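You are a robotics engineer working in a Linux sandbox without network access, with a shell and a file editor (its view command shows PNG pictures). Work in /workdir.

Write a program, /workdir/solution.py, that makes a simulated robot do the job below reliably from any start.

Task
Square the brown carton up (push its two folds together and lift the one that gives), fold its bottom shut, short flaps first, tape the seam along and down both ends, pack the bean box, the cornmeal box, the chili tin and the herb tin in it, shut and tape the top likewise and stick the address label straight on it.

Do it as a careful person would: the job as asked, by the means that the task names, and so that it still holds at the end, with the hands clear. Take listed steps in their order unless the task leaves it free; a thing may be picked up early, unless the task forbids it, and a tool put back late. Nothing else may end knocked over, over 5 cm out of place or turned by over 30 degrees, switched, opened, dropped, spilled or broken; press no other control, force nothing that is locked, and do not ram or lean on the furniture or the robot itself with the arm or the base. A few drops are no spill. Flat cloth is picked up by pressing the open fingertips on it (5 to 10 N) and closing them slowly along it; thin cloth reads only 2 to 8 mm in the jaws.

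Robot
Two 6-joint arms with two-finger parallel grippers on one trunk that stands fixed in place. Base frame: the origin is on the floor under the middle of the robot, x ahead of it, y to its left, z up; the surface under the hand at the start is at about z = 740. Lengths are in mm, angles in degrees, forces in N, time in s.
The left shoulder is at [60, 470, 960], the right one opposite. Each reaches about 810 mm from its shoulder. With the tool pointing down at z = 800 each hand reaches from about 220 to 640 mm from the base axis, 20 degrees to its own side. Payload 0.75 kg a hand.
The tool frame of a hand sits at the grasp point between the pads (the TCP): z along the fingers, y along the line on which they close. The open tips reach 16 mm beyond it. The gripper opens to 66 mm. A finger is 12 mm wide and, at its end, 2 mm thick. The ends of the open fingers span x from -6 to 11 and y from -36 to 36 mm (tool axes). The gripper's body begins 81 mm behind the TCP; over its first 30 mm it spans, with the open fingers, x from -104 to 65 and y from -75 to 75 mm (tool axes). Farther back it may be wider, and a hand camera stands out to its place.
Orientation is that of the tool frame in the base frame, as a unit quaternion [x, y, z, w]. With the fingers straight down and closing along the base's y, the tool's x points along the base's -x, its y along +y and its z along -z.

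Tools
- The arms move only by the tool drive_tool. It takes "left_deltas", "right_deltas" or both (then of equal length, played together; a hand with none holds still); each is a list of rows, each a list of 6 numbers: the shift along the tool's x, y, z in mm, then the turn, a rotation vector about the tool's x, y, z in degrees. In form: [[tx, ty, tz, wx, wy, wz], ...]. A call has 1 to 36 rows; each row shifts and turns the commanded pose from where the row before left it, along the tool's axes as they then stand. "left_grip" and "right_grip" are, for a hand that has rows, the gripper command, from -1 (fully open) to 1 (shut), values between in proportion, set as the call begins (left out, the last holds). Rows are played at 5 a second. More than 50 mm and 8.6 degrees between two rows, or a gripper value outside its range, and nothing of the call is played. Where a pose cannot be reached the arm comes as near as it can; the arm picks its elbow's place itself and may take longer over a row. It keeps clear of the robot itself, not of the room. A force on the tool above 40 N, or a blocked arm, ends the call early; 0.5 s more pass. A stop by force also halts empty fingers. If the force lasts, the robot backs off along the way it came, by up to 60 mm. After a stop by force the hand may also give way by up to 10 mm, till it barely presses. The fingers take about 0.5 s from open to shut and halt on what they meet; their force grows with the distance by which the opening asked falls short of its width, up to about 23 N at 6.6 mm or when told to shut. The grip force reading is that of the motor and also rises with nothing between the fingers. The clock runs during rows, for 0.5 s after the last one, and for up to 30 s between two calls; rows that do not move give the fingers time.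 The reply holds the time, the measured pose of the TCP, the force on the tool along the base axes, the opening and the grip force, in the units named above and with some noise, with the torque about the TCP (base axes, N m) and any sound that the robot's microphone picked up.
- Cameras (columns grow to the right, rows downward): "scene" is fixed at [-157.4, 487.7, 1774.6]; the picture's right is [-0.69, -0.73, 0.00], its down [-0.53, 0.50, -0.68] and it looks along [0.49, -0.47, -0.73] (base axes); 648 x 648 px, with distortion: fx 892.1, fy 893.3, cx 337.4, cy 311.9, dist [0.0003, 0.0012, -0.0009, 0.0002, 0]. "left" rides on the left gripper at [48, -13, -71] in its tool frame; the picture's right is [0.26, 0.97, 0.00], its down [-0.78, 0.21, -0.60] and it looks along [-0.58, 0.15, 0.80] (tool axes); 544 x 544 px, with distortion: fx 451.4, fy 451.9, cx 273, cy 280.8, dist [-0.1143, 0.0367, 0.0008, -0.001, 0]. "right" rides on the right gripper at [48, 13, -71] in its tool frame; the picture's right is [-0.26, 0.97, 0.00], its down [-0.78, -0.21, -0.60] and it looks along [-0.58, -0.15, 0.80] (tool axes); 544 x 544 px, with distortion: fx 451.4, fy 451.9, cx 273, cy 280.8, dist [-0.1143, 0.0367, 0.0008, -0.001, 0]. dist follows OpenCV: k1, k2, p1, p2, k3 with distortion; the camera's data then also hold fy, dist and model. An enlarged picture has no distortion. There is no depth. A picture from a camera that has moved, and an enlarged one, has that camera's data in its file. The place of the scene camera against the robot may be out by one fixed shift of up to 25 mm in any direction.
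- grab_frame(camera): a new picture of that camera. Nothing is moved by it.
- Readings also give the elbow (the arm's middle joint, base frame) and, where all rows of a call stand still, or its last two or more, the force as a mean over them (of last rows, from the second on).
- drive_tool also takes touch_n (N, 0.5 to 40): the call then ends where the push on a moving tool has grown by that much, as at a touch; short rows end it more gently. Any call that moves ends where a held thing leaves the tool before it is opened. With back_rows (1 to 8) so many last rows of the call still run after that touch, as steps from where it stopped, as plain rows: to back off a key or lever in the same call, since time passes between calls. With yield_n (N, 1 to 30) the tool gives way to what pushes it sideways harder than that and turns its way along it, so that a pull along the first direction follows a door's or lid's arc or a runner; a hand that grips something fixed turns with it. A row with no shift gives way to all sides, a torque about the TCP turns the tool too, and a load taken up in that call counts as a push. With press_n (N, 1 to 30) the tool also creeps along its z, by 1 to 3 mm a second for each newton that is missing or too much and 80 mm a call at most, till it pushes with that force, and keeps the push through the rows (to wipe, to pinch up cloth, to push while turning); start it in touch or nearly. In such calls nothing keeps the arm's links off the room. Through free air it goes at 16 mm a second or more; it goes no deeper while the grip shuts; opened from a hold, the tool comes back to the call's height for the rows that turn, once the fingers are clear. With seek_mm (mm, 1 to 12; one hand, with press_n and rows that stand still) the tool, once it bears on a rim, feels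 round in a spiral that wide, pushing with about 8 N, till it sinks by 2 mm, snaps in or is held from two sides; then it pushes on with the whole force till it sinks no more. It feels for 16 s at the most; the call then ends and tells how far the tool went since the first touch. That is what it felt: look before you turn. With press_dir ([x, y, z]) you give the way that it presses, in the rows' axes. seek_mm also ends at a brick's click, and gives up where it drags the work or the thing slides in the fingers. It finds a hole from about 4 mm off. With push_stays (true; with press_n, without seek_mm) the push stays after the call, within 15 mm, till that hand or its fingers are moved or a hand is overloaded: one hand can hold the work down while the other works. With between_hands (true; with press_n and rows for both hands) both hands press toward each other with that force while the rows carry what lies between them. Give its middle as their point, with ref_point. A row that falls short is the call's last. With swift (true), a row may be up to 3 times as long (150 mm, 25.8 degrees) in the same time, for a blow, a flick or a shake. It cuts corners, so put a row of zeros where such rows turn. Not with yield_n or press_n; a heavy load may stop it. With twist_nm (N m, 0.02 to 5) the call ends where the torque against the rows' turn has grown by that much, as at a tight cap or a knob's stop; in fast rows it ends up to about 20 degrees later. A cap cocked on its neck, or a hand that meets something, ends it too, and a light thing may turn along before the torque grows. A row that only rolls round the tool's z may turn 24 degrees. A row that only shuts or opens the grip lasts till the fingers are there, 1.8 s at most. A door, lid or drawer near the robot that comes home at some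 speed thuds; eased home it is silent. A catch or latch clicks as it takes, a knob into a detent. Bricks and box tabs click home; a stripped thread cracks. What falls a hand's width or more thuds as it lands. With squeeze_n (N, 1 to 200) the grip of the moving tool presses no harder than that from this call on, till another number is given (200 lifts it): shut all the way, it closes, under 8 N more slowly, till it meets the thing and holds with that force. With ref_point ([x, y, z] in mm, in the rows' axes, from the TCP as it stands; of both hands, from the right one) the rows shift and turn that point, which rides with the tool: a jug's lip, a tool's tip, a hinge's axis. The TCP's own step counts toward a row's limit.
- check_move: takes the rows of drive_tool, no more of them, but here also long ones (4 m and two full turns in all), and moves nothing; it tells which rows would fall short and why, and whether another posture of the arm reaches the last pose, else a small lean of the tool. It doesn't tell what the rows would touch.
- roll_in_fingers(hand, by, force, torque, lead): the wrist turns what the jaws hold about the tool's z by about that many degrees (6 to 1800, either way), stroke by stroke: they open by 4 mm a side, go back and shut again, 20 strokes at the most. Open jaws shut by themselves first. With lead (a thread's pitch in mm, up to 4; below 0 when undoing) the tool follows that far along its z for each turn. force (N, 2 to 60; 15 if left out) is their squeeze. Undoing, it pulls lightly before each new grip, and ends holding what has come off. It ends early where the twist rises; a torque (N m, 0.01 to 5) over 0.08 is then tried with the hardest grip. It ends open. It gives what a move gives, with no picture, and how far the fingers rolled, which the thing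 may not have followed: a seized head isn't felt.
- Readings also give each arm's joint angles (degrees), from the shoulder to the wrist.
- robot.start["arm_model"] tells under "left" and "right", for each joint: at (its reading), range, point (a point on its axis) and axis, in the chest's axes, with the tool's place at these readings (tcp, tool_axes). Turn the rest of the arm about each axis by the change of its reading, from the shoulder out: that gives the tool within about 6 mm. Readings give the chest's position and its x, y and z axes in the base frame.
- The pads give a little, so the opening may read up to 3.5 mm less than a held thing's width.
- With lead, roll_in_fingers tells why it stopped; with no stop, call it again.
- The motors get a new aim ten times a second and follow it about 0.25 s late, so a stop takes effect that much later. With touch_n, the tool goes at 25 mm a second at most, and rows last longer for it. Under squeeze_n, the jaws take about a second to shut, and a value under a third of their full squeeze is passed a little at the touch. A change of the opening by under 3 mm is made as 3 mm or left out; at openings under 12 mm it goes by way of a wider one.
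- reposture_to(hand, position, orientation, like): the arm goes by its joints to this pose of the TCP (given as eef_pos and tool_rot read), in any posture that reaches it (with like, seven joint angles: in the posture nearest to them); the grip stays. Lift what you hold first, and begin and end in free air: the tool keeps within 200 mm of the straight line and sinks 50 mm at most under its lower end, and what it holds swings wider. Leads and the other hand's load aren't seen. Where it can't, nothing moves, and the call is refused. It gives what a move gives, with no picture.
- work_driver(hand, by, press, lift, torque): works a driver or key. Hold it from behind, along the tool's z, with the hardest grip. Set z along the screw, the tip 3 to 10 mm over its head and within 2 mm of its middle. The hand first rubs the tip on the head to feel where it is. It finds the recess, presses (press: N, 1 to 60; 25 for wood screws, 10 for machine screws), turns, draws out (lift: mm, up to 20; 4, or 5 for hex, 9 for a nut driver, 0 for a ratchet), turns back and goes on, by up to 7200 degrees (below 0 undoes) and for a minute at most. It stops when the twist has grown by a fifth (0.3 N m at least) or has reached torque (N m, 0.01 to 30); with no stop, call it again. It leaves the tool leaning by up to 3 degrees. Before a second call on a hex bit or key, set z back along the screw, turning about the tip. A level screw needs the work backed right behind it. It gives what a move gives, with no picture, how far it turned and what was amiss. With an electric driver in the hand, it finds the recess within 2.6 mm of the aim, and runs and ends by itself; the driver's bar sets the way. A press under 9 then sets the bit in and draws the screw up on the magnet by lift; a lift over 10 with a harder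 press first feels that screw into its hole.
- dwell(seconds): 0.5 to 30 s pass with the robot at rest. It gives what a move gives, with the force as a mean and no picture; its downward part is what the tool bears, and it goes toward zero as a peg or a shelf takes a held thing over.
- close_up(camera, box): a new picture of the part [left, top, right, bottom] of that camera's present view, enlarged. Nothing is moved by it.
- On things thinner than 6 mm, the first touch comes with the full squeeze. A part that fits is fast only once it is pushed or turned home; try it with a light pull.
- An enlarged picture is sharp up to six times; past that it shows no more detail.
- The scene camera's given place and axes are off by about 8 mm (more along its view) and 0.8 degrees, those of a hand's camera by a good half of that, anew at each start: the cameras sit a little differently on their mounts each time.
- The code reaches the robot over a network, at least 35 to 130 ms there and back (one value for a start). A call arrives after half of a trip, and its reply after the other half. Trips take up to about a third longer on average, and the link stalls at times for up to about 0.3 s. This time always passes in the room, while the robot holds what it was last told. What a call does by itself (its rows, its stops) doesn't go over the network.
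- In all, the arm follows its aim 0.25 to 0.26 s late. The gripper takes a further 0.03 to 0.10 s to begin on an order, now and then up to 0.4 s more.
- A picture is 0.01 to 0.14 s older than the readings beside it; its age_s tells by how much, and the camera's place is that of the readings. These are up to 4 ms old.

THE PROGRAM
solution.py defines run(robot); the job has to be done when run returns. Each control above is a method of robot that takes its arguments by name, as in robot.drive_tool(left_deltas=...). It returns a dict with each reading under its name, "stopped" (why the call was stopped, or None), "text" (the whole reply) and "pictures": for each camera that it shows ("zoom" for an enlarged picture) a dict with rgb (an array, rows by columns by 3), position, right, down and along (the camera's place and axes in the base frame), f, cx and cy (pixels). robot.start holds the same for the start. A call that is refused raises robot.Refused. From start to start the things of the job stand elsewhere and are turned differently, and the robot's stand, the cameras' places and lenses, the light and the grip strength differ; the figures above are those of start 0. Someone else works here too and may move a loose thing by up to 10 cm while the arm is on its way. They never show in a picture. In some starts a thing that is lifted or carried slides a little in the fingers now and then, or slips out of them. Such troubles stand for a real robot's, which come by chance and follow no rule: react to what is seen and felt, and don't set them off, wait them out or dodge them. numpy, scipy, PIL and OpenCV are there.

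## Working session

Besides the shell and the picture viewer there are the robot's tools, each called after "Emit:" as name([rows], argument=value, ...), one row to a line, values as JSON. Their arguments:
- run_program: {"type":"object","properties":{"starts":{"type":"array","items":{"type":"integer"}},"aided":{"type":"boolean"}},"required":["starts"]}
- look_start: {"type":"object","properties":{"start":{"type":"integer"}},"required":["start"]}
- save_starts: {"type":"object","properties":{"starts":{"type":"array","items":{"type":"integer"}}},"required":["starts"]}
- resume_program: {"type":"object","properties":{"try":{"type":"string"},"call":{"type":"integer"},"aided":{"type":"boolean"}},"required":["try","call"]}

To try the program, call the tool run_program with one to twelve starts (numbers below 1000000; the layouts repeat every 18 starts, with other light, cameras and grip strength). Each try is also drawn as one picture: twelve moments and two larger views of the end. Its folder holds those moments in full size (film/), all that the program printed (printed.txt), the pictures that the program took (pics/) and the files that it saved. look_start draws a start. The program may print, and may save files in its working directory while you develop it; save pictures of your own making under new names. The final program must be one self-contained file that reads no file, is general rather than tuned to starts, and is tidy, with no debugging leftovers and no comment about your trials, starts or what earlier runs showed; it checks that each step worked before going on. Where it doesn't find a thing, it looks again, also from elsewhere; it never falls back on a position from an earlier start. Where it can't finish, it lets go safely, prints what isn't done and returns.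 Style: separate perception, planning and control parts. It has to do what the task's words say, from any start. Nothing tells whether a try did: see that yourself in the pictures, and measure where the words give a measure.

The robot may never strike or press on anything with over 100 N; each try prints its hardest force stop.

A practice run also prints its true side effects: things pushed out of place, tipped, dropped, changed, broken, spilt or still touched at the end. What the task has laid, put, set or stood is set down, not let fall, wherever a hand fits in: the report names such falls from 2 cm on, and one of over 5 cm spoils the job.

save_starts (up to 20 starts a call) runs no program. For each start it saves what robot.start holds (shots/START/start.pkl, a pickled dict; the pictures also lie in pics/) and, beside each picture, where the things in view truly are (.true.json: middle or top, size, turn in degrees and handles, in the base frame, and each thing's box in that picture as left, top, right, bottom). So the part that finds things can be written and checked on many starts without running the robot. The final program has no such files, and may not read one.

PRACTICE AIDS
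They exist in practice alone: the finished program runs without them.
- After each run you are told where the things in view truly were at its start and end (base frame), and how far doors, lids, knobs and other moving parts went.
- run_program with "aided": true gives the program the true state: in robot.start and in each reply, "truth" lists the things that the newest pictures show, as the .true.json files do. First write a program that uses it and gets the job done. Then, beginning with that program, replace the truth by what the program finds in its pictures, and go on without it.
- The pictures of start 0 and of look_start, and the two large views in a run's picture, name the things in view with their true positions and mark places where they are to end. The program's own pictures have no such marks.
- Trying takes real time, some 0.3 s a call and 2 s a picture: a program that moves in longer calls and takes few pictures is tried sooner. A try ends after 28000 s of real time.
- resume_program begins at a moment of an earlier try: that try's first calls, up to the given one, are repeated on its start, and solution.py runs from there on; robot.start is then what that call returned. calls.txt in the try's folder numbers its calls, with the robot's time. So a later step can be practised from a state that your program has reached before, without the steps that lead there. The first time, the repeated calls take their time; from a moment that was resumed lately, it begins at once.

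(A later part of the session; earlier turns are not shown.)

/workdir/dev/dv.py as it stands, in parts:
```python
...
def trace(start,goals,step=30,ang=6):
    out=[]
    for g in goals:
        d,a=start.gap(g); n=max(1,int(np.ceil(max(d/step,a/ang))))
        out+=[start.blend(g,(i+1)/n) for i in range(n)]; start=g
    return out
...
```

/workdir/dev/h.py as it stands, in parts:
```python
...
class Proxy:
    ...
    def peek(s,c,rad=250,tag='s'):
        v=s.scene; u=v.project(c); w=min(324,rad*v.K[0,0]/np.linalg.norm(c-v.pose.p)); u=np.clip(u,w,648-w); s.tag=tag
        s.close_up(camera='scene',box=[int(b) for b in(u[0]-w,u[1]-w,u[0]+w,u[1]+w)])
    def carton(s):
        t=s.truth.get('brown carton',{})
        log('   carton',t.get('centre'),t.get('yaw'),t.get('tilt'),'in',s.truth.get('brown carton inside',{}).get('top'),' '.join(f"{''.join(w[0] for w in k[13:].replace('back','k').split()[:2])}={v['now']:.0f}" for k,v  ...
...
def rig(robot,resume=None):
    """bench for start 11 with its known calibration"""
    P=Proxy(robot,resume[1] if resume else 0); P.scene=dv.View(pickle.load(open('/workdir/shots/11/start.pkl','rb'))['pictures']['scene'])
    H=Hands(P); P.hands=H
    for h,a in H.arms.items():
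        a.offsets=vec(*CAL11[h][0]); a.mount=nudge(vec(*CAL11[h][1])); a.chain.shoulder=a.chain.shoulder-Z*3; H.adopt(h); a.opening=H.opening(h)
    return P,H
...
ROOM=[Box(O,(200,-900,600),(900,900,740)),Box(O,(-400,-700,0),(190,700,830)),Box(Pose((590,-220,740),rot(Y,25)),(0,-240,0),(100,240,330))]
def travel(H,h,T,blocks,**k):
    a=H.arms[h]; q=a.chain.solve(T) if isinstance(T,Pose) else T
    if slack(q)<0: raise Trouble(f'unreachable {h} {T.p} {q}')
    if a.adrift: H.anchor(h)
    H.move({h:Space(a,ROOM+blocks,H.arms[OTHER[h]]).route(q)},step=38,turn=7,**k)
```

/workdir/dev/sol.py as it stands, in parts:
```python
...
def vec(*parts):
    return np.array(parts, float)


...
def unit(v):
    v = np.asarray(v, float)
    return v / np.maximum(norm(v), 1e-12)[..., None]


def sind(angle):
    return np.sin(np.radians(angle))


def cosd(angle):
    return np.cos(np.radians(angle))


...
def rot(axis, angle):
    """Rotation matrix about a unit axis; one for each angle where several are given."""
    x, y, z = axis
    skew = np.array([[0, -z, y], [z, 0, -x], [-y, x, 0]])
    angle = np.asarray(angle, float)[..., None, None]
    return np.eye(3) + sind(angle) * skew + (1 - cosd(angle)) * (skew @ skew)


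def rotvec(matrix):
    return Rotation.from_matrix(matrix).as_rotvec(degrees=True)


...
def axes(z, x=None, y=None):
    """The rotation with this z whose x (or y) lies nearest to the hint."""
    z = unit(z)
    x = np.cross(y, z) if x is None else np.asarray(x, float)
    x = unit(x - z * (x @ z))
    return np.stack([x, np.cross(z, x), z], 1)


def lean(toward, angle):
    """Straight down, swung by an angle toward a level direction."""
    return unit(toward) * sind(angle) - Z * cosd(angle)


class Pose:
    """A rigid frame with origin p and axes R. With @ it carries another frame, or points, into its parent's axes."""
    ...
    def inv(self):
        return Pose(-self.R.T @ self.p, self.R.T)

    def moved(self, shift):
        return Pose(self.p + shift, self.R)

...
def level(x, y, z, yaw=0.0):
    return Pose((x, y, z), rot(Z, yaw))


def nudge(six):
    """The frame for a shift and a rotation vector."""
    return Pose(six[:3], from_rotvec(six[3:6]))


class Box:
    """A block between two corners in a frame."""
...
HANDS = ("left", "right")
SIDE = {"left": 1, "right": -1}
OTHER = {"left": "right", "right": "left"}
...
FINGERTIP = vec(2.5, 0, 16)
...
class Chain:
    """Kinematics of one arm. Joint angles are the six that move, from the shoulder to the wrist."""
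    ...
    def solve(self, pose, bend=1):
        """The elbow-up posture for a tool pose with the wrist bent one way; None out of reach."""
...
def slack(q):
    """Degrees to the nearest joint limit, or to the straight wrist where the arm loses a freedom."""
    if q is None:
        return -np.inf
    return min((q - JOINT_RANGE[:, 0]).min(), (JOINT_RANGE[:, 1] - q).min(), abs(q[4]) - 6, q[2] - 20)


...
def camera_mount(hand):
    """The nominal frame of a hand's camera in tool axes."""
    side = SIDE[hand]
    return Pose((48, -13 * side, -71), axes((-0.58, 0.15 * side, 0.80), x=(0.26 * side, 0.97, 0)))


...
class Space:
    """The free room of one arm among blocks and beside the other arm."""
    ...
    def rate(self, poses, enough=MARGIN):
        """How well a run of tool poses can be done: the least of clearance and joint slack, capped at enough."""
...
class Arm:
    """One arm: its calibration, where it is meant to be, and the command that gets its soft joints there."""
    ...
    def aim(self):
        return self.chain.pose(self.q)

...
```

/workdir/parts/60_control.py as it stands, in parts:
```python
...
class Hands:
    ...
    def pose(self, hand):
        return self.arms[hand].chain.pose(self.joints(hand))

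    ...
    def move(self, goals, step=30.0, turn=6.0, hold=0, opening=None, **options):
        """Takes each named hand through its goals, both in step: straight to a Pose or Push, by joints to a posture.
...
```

View /workdir/pics/a.jpg

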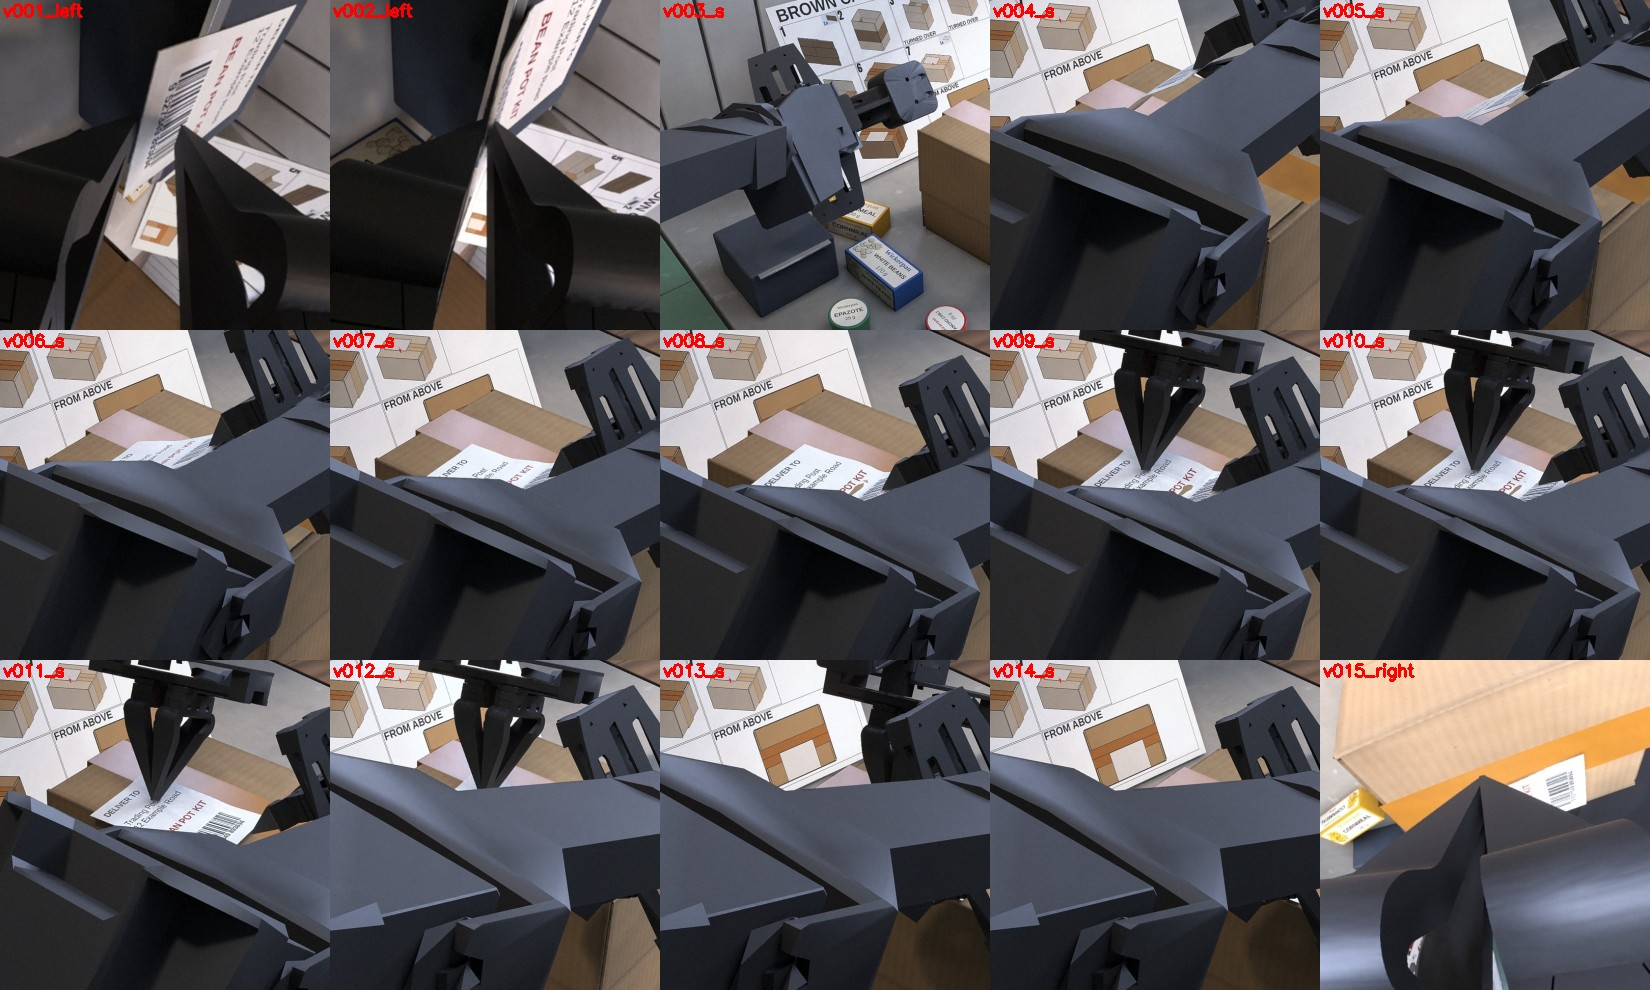

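```bash
cd /workdir
cat > parts/30_things.py <<'E'
# ======================================================================================================================
# Models: the things
# ======================================================================================================================

TABLE = 740.0
BASE = Pose()
FIXTURES = [Box(BASE, (150, -1200, 0), (1200, 1200, TABLE)), Box(BASE, (-500, -700, 0), (185, 700, 830))]

FAR, LEFT, NEAR, RIGHT = range(4)
CARD, HALF_LENGTH, HALF_WIDTH, WALL, FLAP = 3.5, 110.0, 75.0, 101.0, 75.5
TAPE_CELLS = 17


class Carton:
    """The carton as panels. Its frame sits amid the rim that is worked on, z out of that end and x along the seam.

    corner is the angle between the walls (90 when square); upper and lower are the flaps' angles at that end and at
    the other one, 0 in line with their walls and 90 shut.
    """

    def __init__(self, pose, corner=90.0, upper=(0, 0, 0, 0), lower=(0, 0, 0, 0)):
        self.pose, self.corner, self.upper, self.lower = pose, corner, vec(*upper), vec(*lower)

    @classmethod
    def lying(cls, spot, corner):
        """On a long wall, whose middle and long edge the level frame spot gives, its bottom flaps toward -x."""
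        middle = vec(-WALL / 2, -HALF_WIDTH * cosd(corner), CARD + HALF_WIDTH * sind(corner))
        return cls(spot @ Pose(middle, axes(-X, x=Y)), corner)

    @classmethod
    def standing(cls, spot, corner, upper, upright):
        """On its shut bottom, or else on its top flaps, over the level frame spot."""
        height = WALL + (CARD / 2 if upright else FLAP)
        return cls(spot @ Pose(Z * height), corner, upper, [90 * upright] * 4)

    def wall(self, side):
        """The frame amid a wall's upper hinge: y along it, x outward. Also the wall's half length and its inset."""
        across = vec(cosd(self.corner), sind(self.corner), 0)
        out, middle, half, inset = ((np.cross(across, Z), X * HALF_LENGTH, HALF_WIDTH, CARD) if side in (FAR, NEAR)
                                    else (Y, across * HALF_WIDTH, HALF_LENGTH, 0))
        sign = 1 if side in (FAR, LEFT) else -1
        return self.pose @ Pose(sign * (middle + out * CARD / 2) - Z * inset, axes(Z, x=sign * out)), half, inset

    def hinge(self, side):
        return self.wall(side)[0]

    def flap(self, side, angle=None):
        frame, half, inset = self.wall(side)
        turn = Pose(R=rot(Y, -(self.upper[side] if angle is None else angle)))
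        half -= 3 if inset else 1
        return Box(frame @ turn, (-CARD / 2, -half, 0), (CARD / 2, half, FLAP))

    def body(self):
        """The walls, and the lower flaps with them."""
        panels = []
        for side in range(4):
            frame, half, inset = self.wall(side)
            depth = WALL - 2 * inset
            panels.append(Box(frame, (-CARD / 2, -half, -depth), (CARD / 2, half, 0)))
            half -= 3 if inset else 1
            panels.append(Box(frame @ Pose(-Z * depth, rot(Y, self.lower[side])), (-CARD / 2, -half, -FLAP),
                              (CARD / 2, half, 0)))
        return panels

    def blocks(self, without=()):
        return self.body() + [self.flap(side) for side in range(4) if side not in without]

    def with_flaps(self, angles):
        """The same carton with the upper flaps of a dict at other angles."""
        return Carton(self.pose, self.corner, [angles.get(side, self.upper[side]) for side in range(4)], self.lower)
E
./build; cat > /tmp/a.py <<'E'
from h import *
K=Carton.lying(level(422,-158,740,0),2); print([b.pose.p for b in K.blocks()])
R,L=Arm('right'),Arm('left'); L.opening=0
def back(p,f,t,u=0,side=1):
    f=unit(f); Rm=axes(lean(f,t),x=side*np.cross(f,Z)); dn=-f*cosd(t)-Z*sind(t)
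    return Pose(p-Rm@vec(2.5,0,16-u)-dn*(.293*u+(2 if u else 0)),Rm)
def long_at(K,side,a,x,cam):
    F=K.hinge(side)@Pose((0,x,0),rot(Y,-a))
    return back(F@vec(2,0,76),-K.hinge(side).x,np.interp(a,[0,40,80],[85,65,55]),np.interp(a,[0,50,80],[25,25,15]),cam)
def holder(K,end,t,s,y,cam,depth=2):
    Rm=K.pose.R@rot(X,s)@axes(lean(-end*X,t),x=cam*Y)
    up=np.sign(Rm[2,1]); return Pose(K.pose@vec(-end*47,y,-depth)-Rm@vec(2.5,up*34,16),Rm)
for up in(0,1):
  K=Carton.standing(level(395,-130,740,-5),90,(90,0,90,0),up); out=[]
  for end,t,s,y,cam in itertools.product((1,-1),(20,25,30),(-15,-8,0,8,15),(-40,-30,-20,-10,0,10),(1,-1)):
    T=holder(K,end,t,s,y,cam); R.q=R.chain.solve(T)
    r=Space(R,ROOM+K.body()+[K.flap(RIGHT),K.flap(LEFT),K.flap(LEFT,18),K.flap(LEFT,33)]).rate([T,T.moved(Z*30)])
    if r>2:
        r2=max((Space(L,ROOM,R).rate([long_at(K,LEFT,a,x,c) for a in(0,33)]),x,c) for x in(-40,0,40) for c in(1,-1))
        out.append((round(min(r,r2[0]),1),round(r),end,t,s,y,cam,r2[1:]))
  for t in(20,25,30): print(up,[tuple(map(float,o[:-1]))+o[-1:] for o in sorted(out)[::-1] if o[3]==t][:3])
K=Carton.standing(level(395,-130,740,-5),90,(0,-60,0,-60),1)
for nm,x in(('box',-30),('box',-20),('box',30),('tin',40),('tin',-40)):
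  for y in(30,-30):
    R.opening=50; out=[]
    for t,cam,s in itertools.product(range(-25,26,5),(1,-1),(0,)):
        Rm=K.pose.R@rot(Y,t)@axes(-Z,x=cam*X); T=Pose(K.pose@vec(x,y,747.5+6+28-843)-Rm@FINGERTIP,Rm)
        out.append((round(float(Space(R,ROOM+K.blocks()).rate([T,T.moved(Z*50),T.moved(Z*100)])),1),t,cam))
    print(nm,x,y,sorted(out)[::-1][:4])
E
./py /tmp/a.py
```

```text
[array([ 422. , -122.9,  747.9]), array([ 506.8, -122.9,  747.9]), array([ 422. , -158. ,  741.8]), array([ 510.2, -158. ,  741.8]), array([ 422. , -343. ,  744.4]), array([ 506.8, -343. ,  744.4]), array([ 422. , -307.9,  750.5]), array([ 510.2, -307.9,  750.5]), array([ 337.2, -122.9,  747.9]), array([ 333.8, -158. ,  741.8]), array([ 337.2, -343. ,  744.4]), array([ 333.8, -307.9,  750.5])]
0 [(8.6, 9.0, 1.0, 20.0, 0.0, -40.0, 1.0, (40, 1)), (8.6, 9.0, -1.0, 20.0, 0.0, -40.0, 1.0, (-40, 1)), (7.0, 7.0, -1.0, 20.0, 0.0, -30.0, 1.0, (-40, 1))]
0 [(6.1, 7.0, -1.0, 25.0, 8.0, -20.0, 1.0, (-40, 1)), (4.2, 4.0, -1.0, 25.0, 0.0, -30.0, 1.0, (-40, 1)), (3.6, 4.0, 1.0, 25.0, 0.0, -40.0, 1.0, (40, 1))]
0 [(4.8, 5.0, 1.0, 30.0, -8.0, -40.0, 1.0, (40, 1)), (-8.0, 3.0, 1.0, 30.0, 15.0, 10.0, -1.0, (0, 1)), (-8.0, 3.0, -1.0, 30.0, 8.0, 0.0, -1.0, (-40, 1))]
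1 [(8.6, 9.0, 1.0, 20.0, 0.0, -40.0, 1.0, (40, 1)), (8.6, 9.0, -1.0, 20.0, 0.0, -40.0, 1.0, (-40, 1)), (7.0, 7.0, -1.0, 20.0, 0.0, -30.0, 1.0, (-40, 1))]
1 [(6.1, 7.0, -1.0, 25.0, 8.0, -20.0, 1.0, (-40, 1)), (4.2, 4.0, -1.0, 25.0, 0.0, -30.0, 1.0, (-40, 1)), (3.6, 4.0, 1.0, 25.0, 0.0, -40.0, 1.0, (40, -1))]
1 [(4.8, 5.0, 1.0, 30.0, -8.0, -40.0, 1.0, (40, 1)), (-8.0, 7.0, -1.0, 30.0, 15.0, 10.0, -1.0, (0, -1)), (-8.0, 3.0, 1.0, 30.0, 15.0, 10.0, -1.0, (0, 1))]
box -30 30 [(-4.0, 25, 1), (-4.0, 20, 1), (-4.0, 15, 1), (-4.0, 15, -1)]
box -30 -30 [(-4.0, 25, 1), (-4.0, 20, 1), (-4.0, 15, 1), (-4.0, 15, -1)]
box -20 30 [(-4.0, 25, 1), (-4.0, 20, 1), (-4.0, 15, 1), (-4.0, 10, 1)]
box -20 -30 [(-4.0, 25, 1), (-4.0, 20, 1), (-4.0, 15, 1), (-4.0, 10, 1)]
box 30 30 [(-4.0, 10, 1), (-4.0, 5, 1), (-4.0, 0, 1), (-4.0, -5, 1)]
box 30 -30 [(-4.0, 10, 1), (-4.0, 5, 1), (-4.0, 0, 1), (-4.0, -5, 1)]
tin 40 30 [(-4.0, 5, 1), (-4.0, 0, 1), (-4.0, -5, 1), (-4.0, -10, 1)]
tin 40 -30 [(-4.0, 5, 1), (-4.0, 0, 1), (-4.0, -5, 1), (-4.0, -10, 1)]
tin -40 30 [(-4.0, 25, 1), (-4.0, 20, 1), (-4.0, 20, -1), (-4.0, 15, 1)]
tin -40 -30 [(-4.0, 25, 1), (-4.0, 20, 1), (-4.0, 20, -1), (-4.0, 15, 1)]
```

```bash
cd /workdir && cat > /tmp/a.py <<'E'
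from h import *
R=Arm('right'); R.opening=58
for sp in(-60,-45,-30):
 K=Carton.standing(level(395,-130,740,-5),90,(0,sp,0,sp),1)
 for nm,x,y in(('box',-25,30),('box',-25,-30),('tin',35,30),('tin',35,-30)):
    out=[]
    for t,cam,s in itertools.product(range(-15,26,5),(1,-1),(8,12,16,20)):
        Rm=K.pose.R@rot(X,s*np.sign(y))@rot(Y,t)@axes(-Z,x=cam*X); T=Pose(K.pose@vec(x,y,744+4+25*sind(s)+28-843)-Rm@FINGERTIP,Rm)
        out.append((round(float(Space(R,ROOM+K.blocks()).rate([T,T.moved(Z*50),T.moved(Z*100)])),1),t,cam,s))
    print(sp,nm,x,y,[[o for o in sorted(out)[::-1] if o[3]==s][0] for s in(8,12,16,20)])
E
./py /tmp/a.py
```

```text
-60 box -25 30 [(0.5, 0, -1, 8), (5.2, 0, -1, 12), (9.2, 0, -1, 16), (2.5, 0, -1, 20)]
-60 box -25 -30 [(0.5, 0, -1, 8), (5.2, 0, -1, 12), (9.2, 0, -1, 16), (2.5, 0, -1, 20)]
-60 tin 35 30 [(0.5, 0, 1, 8), (5.2, 0, 1, 12), (9.2, 0, 1, 16), (2.5, 0, 1, 20)]
-60 tin 35 -30 [(0.5, 0, 1, 8), (5.2, 0, 1, 12), (9.2, 0, 1, 16), (2.5, 0, 1, 20)]
-45 box -25 30 [(0.5, 0, -1, 8), (5.2, 0, -1, 12), (9.1, 0, -1, 16), (2.3, 0, -1, 20)]
-45 box -25 -30 [(0.5, 0, -1, 8), (5.2, 0, -1, 12), (9.1, 0, -1, 16), (2.3, 0, -1, 20)]
-45 tin 35 30 [(0.5, 0, 1, 8), (5.2, 0, 1, 12), (9.1, 0, 1, 16), (2.3, 5, 1, 20)]
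-45 tin 35 -30 [(0.5, 0, 1, 8), (5.2, 0, 1, 12), (9.1, 0, 1, 16), (2.3, 5, 1, 20)]
-30 box -25 30 [(0.5, 0, -1, 8), (5.2, 0, -1, 12), (8.9, 0, -1, 16), (2.2, 0, -1, 20)]
-30 box -25 -30 [(0.5, 0, -1, 8), (5.2, 0, -1, 12), (8.9, 0, -1, 16), (2.2, 0, -1, 20)]
-30 tin 35 30 [(0.5, 0, 1, 8), (5.2, 0, 1, 12), (8.9, 0, 1, 16), (2.2, 5, 1, 20)]
-30 tin 35 -30 [(0.5, 0, 1, 8), (5.2, 0, 1, 12), (8.9, 0, 1, 16), (2.2, 5, 1, 20)]
```

```bash
cd /workdir && cat > dev/exp.py <<'E'
from h import *
FROM=('039_start11',96)
def back(p,f,t,u=0,side=1):
    f=unit(f); Rm=axes(lean(f,t),x=side*np.cross(f,Z)); dn=-f*cosd(t)-Z*sind(t)
    return Pose(p-Rm@vec(2.5,0,16-u)-dn*(.293*u+(2 if u else 0)),Rm)
def long_at(K,side,a,x,cam,dz=0):
    F=K.hinge(side)@Pose((0,x,0),rot(Y,-a))
    return back(F@vec(2,0,76)+Z*dz,-K.hinge(side).x,np.interp(a,[0,40,80],[85,65,55]),np.interp(a,[0,50,80],[25,25,15]),cam)
def holder(K,end,t,s,y,cam,depth=2):
    Rm=K.pose.R@rot(X,s)@axes(lean(-end*X,t),x=cam*Y)
    up=np.sign(Rm[2,1]); return Pose(K.pose@vec(-end*45,y,-depth)-Rm@vec(2.5,up*34,16),Rm)
def run(robot):
    P,H=rig(robot,FROM); K=Carton.standing(level(402,-106,740,9),90,(79,0,79,0),0)
    B=[Box(K.pose,(-113,-78,-178),(113,78,76)),Box(O,(270,30,740),(610,250,815))]
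    def see(): P.peek(K.pose.p,200); P.carton()
    see()
    H.move({'right':H.arms['right'].aim.moved(Z*20)},opening={'right':66})
    travel(H,'right',holder(K,-1,22,0,-32,1,-110),B); travel(H,'left',long_at(K,LEFT,0,-40,1,25),B,opening={'left':0})
    H.move({'right':holder(K,-1,22,0,-32,1,-30)}); see()
    H.move({'right':holder(K,-1,22,0,-32,1,6)},step=6,hold=1); see()
    H.move({'left':long_at(K,LEFT,0,-40,1,0)},step=8)
    for a0,a1 in((0,15),(15,35)):
        H.move({'left':[long_at(K,LEFT,a,-40,1,-6) for a in np.linspace(a0,a1,5)]},hold=1); see()
    H.move({'right':[holder(K,-1,22,0,-32,1,-40),holder(K,-1,22,0,-35,1,-110),holder(K,-1,22,0,-130,1,-120)]}); see()
    H.move({'left':[long_at(K,LEFT,a,-40,1,-3) for a in np.linspace(35,88,10)]},hold=8); see()
    H.move({'left':[long_at(K,LEFT,a,-40,1,5) for a in (70,55,40)]+[long_at(K,LEFT,40,-40,1,50),long_at(K,LEFT,40,-40,1,80).moved(Y*100)]}); see()
    travel(H,'right',long_at(K,RIGHT,0,0,-1,25),B,opening={'right':0}); H.move({'right':long_at(K,RIGHT,0,0,-1,0)},step=8)
    for a0,a1 in((0,20),(20,45),(45,88)):
        H.move({'right':[long_at(K,RIGHT,a,0,-1,-6 if a<50 else -3) for a in np.linspace(a0,a1,6)]},hold=1); see()
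    H.move({'right':[long_at(K,RIGHT,a,0,-1,5) for a in (70,55,40)]+[long_at(K,RIGHT,40,0,-1,50),long_at(K,RIGHT,40,0,-1,80).moved(-Y*100)]}); see()
E
./py dev/dry.py 2; sed -i 's/numpy.zeros((8,8))/numpy.zeros((8,8),"u1")/' last
```

```text
dry ok
#126 r [ 405 -225 1061] e [-1.9 -2.   0.2] F [0 0 0] op 0.0 q [ 10   7 102  66  80 -17] 
   carton None None None in None 
```

Emit:
resume_program(try="039_start11", call=96, aided=true)

```text
start 11: the program ran to its end; ended at 195 s after 31 calls; force stops 0; side effects: none; picture: runs/071_start11/film.png
truly, at the start (base frame, mm): brown carton middle [372.0, -107.0, 742.0], turned -90.0 degrees; bean box middle [430.0, 91.0, 760.0], turned -176.0 degrees; brown carton inside top [327.0, -107.0, 818.0], turned -90.0 degrees; cornmeal box middle [554.0, 62.0, 760.0], turned -156.0 degrees; chili tin middle [297.0, 93.0, 760.0], turned 0.0 degrees; herb tin middle [383.0, 175.0, 760.0], turned -113.0 degrees; address label middle [502.0, 193.0, 815.0], turned -90.0 degrees; label feeder middle [528.0, 193.0, 777.0], turned -90.0 degrees; brown carton left bottom flap middle [287.0, -72.0, 748.0], turned to 0.0 degrees (shut 90.0, open 0.0); brown carton left wall middle [372.0, -72.0, 748.0], turned to 2.0 degrees (shut 90.0, open 0.0); brown carton front bottom flap middle [283.0, -107.0, 742.0], turned to 0.0 degrees (shut 90.0, open 0.0); brown carton back wall middle [372.0, -257.0, 751.0], turned to 178.0 degrees (shut 90.0, open 0.0); brown carton back bottom flap middle [283.0, -257.0, 751.0], turned to 0.0 degrees (shut 90.0, open 0.0); brown carton left top flap middle [457.0, -72.0, 748.0], turned to 0.0 degrees (shut 90.0, open 0.0); brown carton front top flap middle [461.0,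 -107.0, 742.0], turned to 0.0 degrees (shut 90.0, open 0.0); wooden tray middle [347.0, 440.0, 752.0], turned -90.0 degrees
truly, at the end (base frame, mm): brown carton middle [387.0, -26.0, 866.0], turned -172.0 degrees; bean box middle [430.0, 91.0, 760.0], turned -176.0 degrees; cornmeal box middle [554.0, 62.0, 760.0], turned -156.0 degrees; chili tin middle [297.0, 93.0, 760.0], turned 0.0 degrees; herb tin middle [383.0, 175.0, 760.0], turned -113.0 degrees; address label middle [502.0, 193.0, 815.0], turned -90.0 degrees; brown carton back bottom flap middle [403.0, -153.0, 946.0], turned to 41.8 degrees (shut 90.0, open 0.0); brown carton front bottom flap middle [389.0, -44.0, 951.0], turned to 28.5 degrees (shut 90.0, open 0.0); brown carton left bottom flap middle [469.0, -91.0, 916.0], turned to 85.5 degrees (shut 90.0, open 0.0); brown carton back wall middle [406.0, -178.0, 866.0], turned to 90.8 degrees (shut 90.0, open 0.0); brown carton right bottom flap middle [324.0, -113.0, 915.0], turned to 86.9 degrees (shut 90.0, open 0.0); brown carton right wall middle [286.0, -118.0, 866.0], turned to 89.2 degrees (shut 90.0, open 0.0); brown carton back top flap middle [406.0, -177.0, 778.0], turned to 1.2 degrees (shut 90.0, open 0.0); brown carton front top flap middle [387.0, -26.0, 778.0], turned to 0.4 degrees (shut 90.0, open 0.0); brown carton right top flap middle [286.0, -118.0, 782.0], turned to 0.0 degrees (shut 90.0, open 0.0); label feeder middle [528.0, 193.0, 777.0], turned -90.0 degrees
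truly, parts that move: brown carton left bottom flap turns from 90 (shut) to 0 (open) degrees: 0 at the start, -0.5 to 140 on the way, 85.5 at the end; brown carton left wall turns from 90 (shut) to 0 (open) degrees: 2 at the start, 2 to 135 on the way, 89.2 at the end; brown carton front bottom flap turns from 90 (shut) to 0 (open) degrees: 0 at the start, -3.1 to 78.1 on the way, 28.5 at the end; brown carton back wall turns from 90 (shut) to 0 (open) degrees: 178 at the start, 45 to 178 on the way, 90.8 at the end; brown carton back bottom flap turns from 90 (shut) to 0 (open) degrees: 0 at the start, -1.4 to 84.8 on the way, 41.8 at the end; brown carton left top flap turns from 90 (shut) to 0 (open) degrees: 0 at the start, 0 to 0 on the way, -0 at the end; brown carton front top flap turns from 90 (shut) to 0 (open) degrees: 0 at the start, -1 to 3.1 on the way, 0.4 at the end; brown carton back top flap turns from 90 (shut) to 0 (open) degrees: 0 at the start, -2.7 to 4.8 on the way, 1.2 at the end
```

```bash
cd /workdir && N=60 W=150 ./last 4 330
```

```text
/workdir/runs/071_start11
   carton [395.0, -30.0, 866.0] -171.0 90 in [406.0, -106.0, 911.0] kb=0 kw=93 fb=-0 ft=1 lb=79 lw=87 rb=79 rt=0 rw=87
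#98 r [ 352 -111 1067] e [-1.4  0.9 10.1] F [-5 -6 -3] op 66.1 q [ 47  30  44   8 114 -49] 
#100 r [ 417 -138 1025] e [ 2.4  0.5 -3.6] F [4 4 0] op 66.1 q [ 48  13  80 -15  69 132] 
#102 l [ 435  -31 1027] e [1.9 0.3 1.1] F [-3  4  1] op 0.0 q [ 41  28  90 115  44 -37] 
#103 r [ 416 -137  949] e [1.1 1.9 0.2] F [0 1 2] op 66.1 q [ 48  16  92 -16  55 137] 
   carton [395.0, -30.0, 866.0] -171.0 90 in [406.0, -106.0, 911.0] kb=0 kt=0 kw=93 fb=-0 ft=1 lb=79 lt=-0 lw=87 rb=79 rt=0 rw=87
#105 r [ 416 -137  915] e [1.5 2.1 2.3] F [-1  2  4] op 66.1 q [ 48  18  95 -18  49 139] 
   carton [394.0, -30.0, 866.0] -172.0 90 in [405.0, -106.0, 911.0] kb=0 kt=0 kw=93 fb=-0 ft=1 lb=92 lt=-0 lw=87 rb=96 rt=0 rw=87
#107 l [ 434  -30 1003] e [1.  1.  2.3] F [1 0 2] op 0.0 q [ 41  30  91 118  46 -42] 
#108 l [ 439  -50 1001] e [2.6 1.9 9. ] F [-6  7  4] op 0.0 q [ 43  32  85 106  38 -30] 
   carton [394.0, -32.0, 866.0] -172.0 90 in [405.0, -108.0, 911.0] kb=0 kt=2 kw=93 fb=11 ft=1 lb=94 lt=-0 lw=87 rb=97 rt=0 rw=87
#110 l [445 -75 993] e [ 4.2  2.  13.9] F [-4  7  6] op 0.0 q [45 35 74 81 32 -4] 
   carton [395.0, -33.0, 866.0] -172.0 90 in [406.0, -109.0, 911.0] kb=0 kt=3 kw=93 fb=26 ft=1 lb=94 lt=-0 lw=87 rb=97 rt=0 rw=87
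#112 r [ 430 -236 1034] e [ 0.4  0.1 -4.4] F [3 3 1] op 66.1 q [ 36   2  93 -11  64 121] 
   carton [395.0, -34.0, 866.0] -172.0 90 in [406.0, -110.0, 911.0] kb=0 kt=3 kw=93 fb=26 ft=-1 lb=88 lt=-0 lw=87 rb=79 rt=0 rw=87
#114 l [ 448 -103  938] e [ 3.9 -1.9 13.8] F [ 2 -2  6] op 0.0 q [48 45 59 51 33 24] 
   carton [393.0, -17.0, 866.0] -173.0 90 in [403.0, -93.0, 911.0] kb=-1 kt=-0 kw=93 fb=78 ft=-1 lb=89 lt=-0 lw=87 rb=88 rt=0 rw=87
#116 l [ 443   16 1058] e [ 1.9 -2.2 -3.1] F [ 4 -3  0] op 0.0 q [37 19 84 68 41  6] 
   carton [392.0, -18.0, 866.0] -173.0 90 in [402.0, -94.0, 911.0] kb=-1 kt=1 kw=92 fb=38 ft=2 lb=88 lt=-0 lw=88 rb=83 rt=0 rw=88
#118 r [ 414 -172 1025] e [-1.7  1.7 -1.3] F [1 0 1] op 0.0 q [ 14  19 106  89  82 -36] 
#119 r [ 414 -172 1001] e [-0.9  1.9  0.2] F [-1  0  1] op 0.0 q [ 14  22 107  90  82 -40] 
#120 r [ 415 -148 1000] e [ 3.9 -1.4 10.7] F [-2 -3  6] op 0.0 q [ 18  19 105  84  73 -33] 
   carton [393.0, -10.0, 866.0] -173.0 90 in [402.0, -86.0, 911.0] kb=10 kt=-2 kw=92 fb=34 ft=2 lb=87 lt=-0 lw=88 rb=83 rt=0 rw=88
#122 r [ 413 -117  991] e [ 6.8  0.6 20.8] F [-2 -3 14] op 0.0 q [ 24  18 101  76  64 -24] 
   carton [391.0, -5.0, 866.0] -173.0 90 in [400.0, -81.0, 911.0] kb=29 kt=-3 kw=90 fb=28 ft=2 lb=84 lt=-0 lw=90 rb=84 rt=0 rw=90
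#124 r [404 -99 931] e [0.3 4.7 6.9] F [1 2 5] op 0.0 q [ 29  23 100  68  56 -21] 
   carton [386.0, -28.0, 866.0] -172.0 90 in [397.0, -104.0, 911.0] kb=85 kt=5 kw=90 fb=28 ft=0 lb=89 lt=-0 lw=90 rb=89 rt=0 rw=90
#126 r [ 409 -224 1058] e [ 1.5 -1.2 -2.4] F [4 2 0] op 0.0 q [ 10   7 101  66  80 -17] 
   carton [387.0, -26.0, 866.0] -172.0 90 in [397.0, -102.0, 911.0] kb=42 kt=1 kw=91 fb=28 ft=0 lb=86 lt=-0 lw=89 rb=87 rt=0 rw=89Traceback (most recent call last):
  File "<string>", line 1, in <module>
    import cv2,numpy;cv2.imwrite('/workdir/pics/a.jpg',numpy.zeros((8,8),u1))
                                                                         ^^
NameError: name 'u1' is not defined
```

View /workdir/pics/a.jpg

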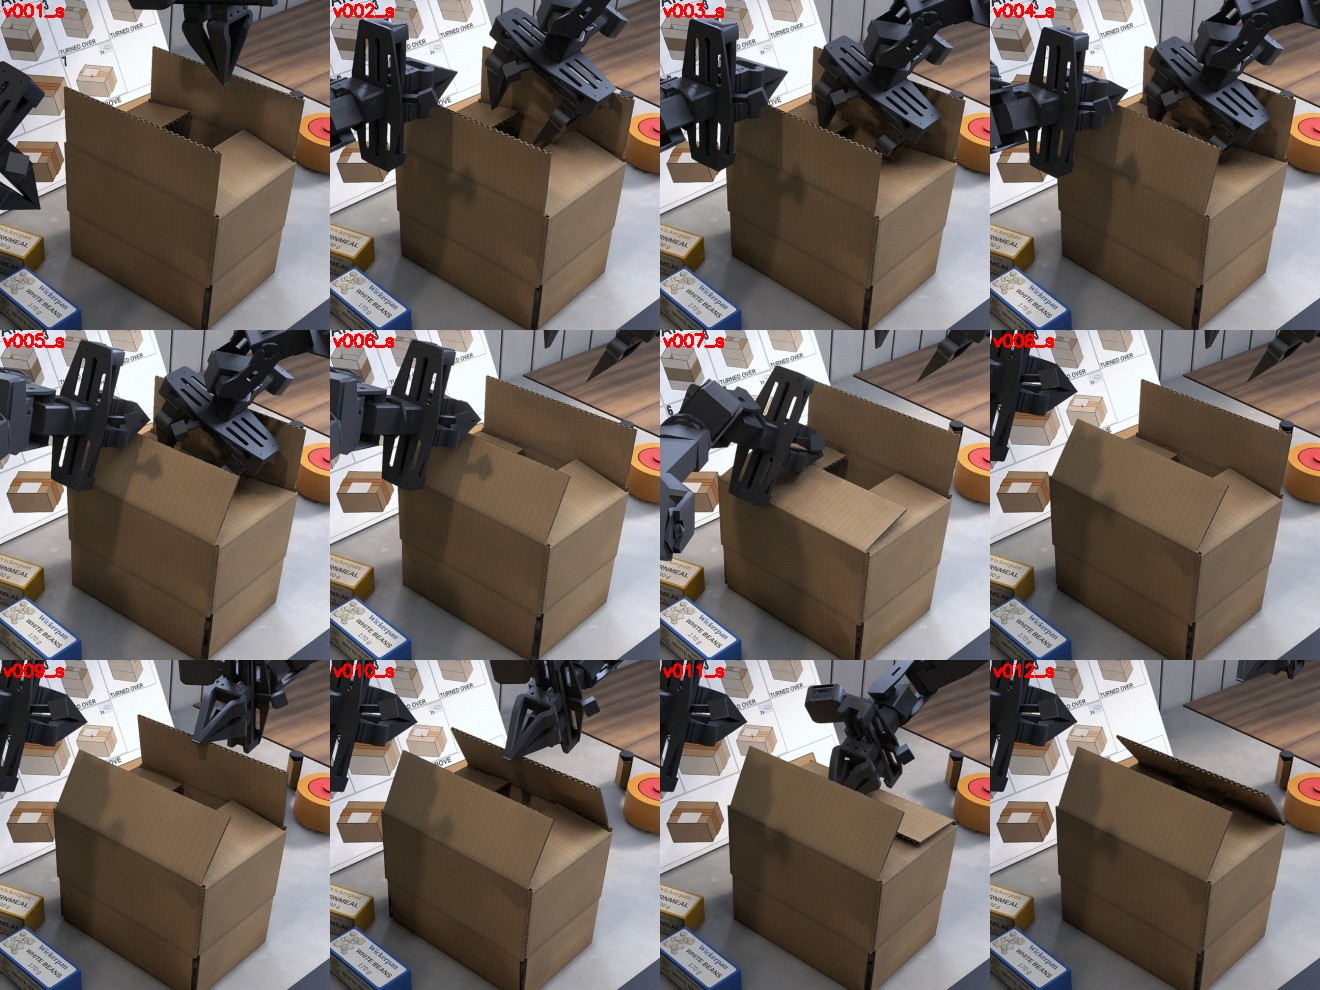

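```bash
cd /workdir && sed -i 's/numpy.zeros((8,8),"u1")/numpy.zeros((8,8),numpy.uint8)/' last
cat > dev/design.py <<'E'
from h import *
rng=np.random.default_rng(3)
NOGO=[Box(O,(150,-1200,0),(1200,1200,835)),FIXTURES[1].__class__(O,(-500,-700,0),(185,700,840)),Box(Pose((570,0,740),rot(Y,12)),(0,-900,0),(300,900,340))]
PARK=vec(-10,-20,120,0,60,0)
def cam(h,q,x): return Chain(h).pose(q+x[:6])@camera_mount(h)@nudge(x[6:])
def jac(f,n):
    a=f(np.zeros(n)); J=[]
    for e in np.eye(n):
        b=f(e*.01); J.append(np.r_[b.p-a.p,rotvec(b.R@a.R.T)]/.01)
    return np.array(J).T,a
C=[]; W=[]
for k,h in enumerate(HANDS):
    a=Arm(h); o=Arm(OTHER[h]); o.q=PARK; S=Space(a,NOGO,o); n=0
    while n<500:
        goods=rng.random()<(.6 if h=='left' else .3)
        tg=vec(rng.uniform(400,500),rng.uniform(20,110),770) if goods else vec(rng.uniform(620,660),rng.uniform(-260,-130),840)
        d=lean(rot(Z,rng.uniform(0,360))@X,rng.uniform(0,50)) if goods else lean(rot(Z,rng.uniform(-45,45))@X,rng.uniform(35,85))
        T=Pose(tg-d*rng.uniform(280,430),axes(d,y=rot(Z,rng.uniform(0,360))@X)@rot(X,-10))@camera_mount(h).inv()
        q=a.chain.solve(T)
        if slack(q)<8 or S.rate([T])<20: continue
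        J,c=jac(lambda x:cam(h,q,x),12); A=np.zeros((6,31)); A[:,12*k:12*k+12]=J; r=c.p-vec(400,0,900)
        A[:3,24:27]=np.eye(3); A[:3,27:30]=np.array([np.cross(e,r) for e in np.eye(3)]).T*np.pi/180; A[3:,27:30]=np.eye(3); A[:3,30]=r/100
        A/=vec(.7,.7,.7,.12,.12,.12)[:,None]; C.append((h,q,A.T@A,goods)); n+=1
    for t,az in((0,0),(45,-90),(45,0),(80,-90),(30,90)):
        T=Pose((390,-100+60*SIDE[h],850),axes(lean(rot(Z,az*SIDE[h])@X,t),x=(-1,.2,-.1))); q=a.chain.solve(T)
        if q is None: continue
        J,_=jac(lambda x:Chain(h).pose(q+x[:6]),12); A=np.zeros((3,31)); A[:,12*k:12*k+12]=J[:3]; W.append(A)
W=np.concatenate(W); I0=np.diag(1/np.r_[np.tile([1,1,1,2,2,2,5,5,6,.5,.5,.5],2),[50]*3,[5]*3,5]**2)
cost=lambda I:np.sqrt(np.trace(W@np.linalg.solve(I,W.T))/len(W)*3)
N=10; pick=[i+500*k for k in(0,1) for i in range(N)]
for it in range(2):
    for j in range(2*N):
        I=I0+sum(C[i][2] for m,i in enumerate(pick) if m!=j); k=j//N; want=(j%N)<(6,3)[k]
        pick[j]=min((i for i in range(500*k,500*k+500) if C[i][3]==want and i not in pick),key=lambda i:cost(I+C[i][2]))
    print(cost(I0+sum(C[i][2] for i in pick)))
for k,h in enumerate(HANDS):
    Q=[C[i][1] for i in pick[k*N:k*N+N]]; cur=PARK; out=[]
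    while Q: i=min(range(len(Q)),key=lambda i:np.abs(Q[i]-cur).max()); cur=Q.pop(i); out.append(tuple(int(round(v)) for v in cur))
    print(h,out)
E
./build; time ./py dev/design.py
```

```text
0.6023134221003379
0.5990718634356751
left [(-6, 32, 86, 66, 98, 57), (45, 45, 30, 27, 69, 43), (21, 38, 63, 47, 76, 130), (31, -26, 157, 131, 28, 24), (28, 40, 31, 4, 116, -94), (93, 36, 74, -66, 94, -107), (74, 50, 55, -91, 48, -119), (91, -2, 123, -70, 53, -147), (78, 62, 38, -75, 84, -18), (54, 24, 105, 165, 15, -103)]
right [(27, 47, 65, 67, 76, 55), (39, 46, 30, 28, 103, 19), (75, 54, 48, -52, 101, 59), (76, 7, 148, -91, 80, 23), (66, 58, 43, -76, 107, -62), (74, 15, 128, -100, 54, -158), (87, 48, 47, -57, 79, -160), (-30, 10, 127, 66, 63, -116), (-17, 19, 125, 79, 72, -83), (17, -25, 136, 86, 20, 47)]
real	0m4.511s
user	0m4.492s
sys	0m0.081s
```

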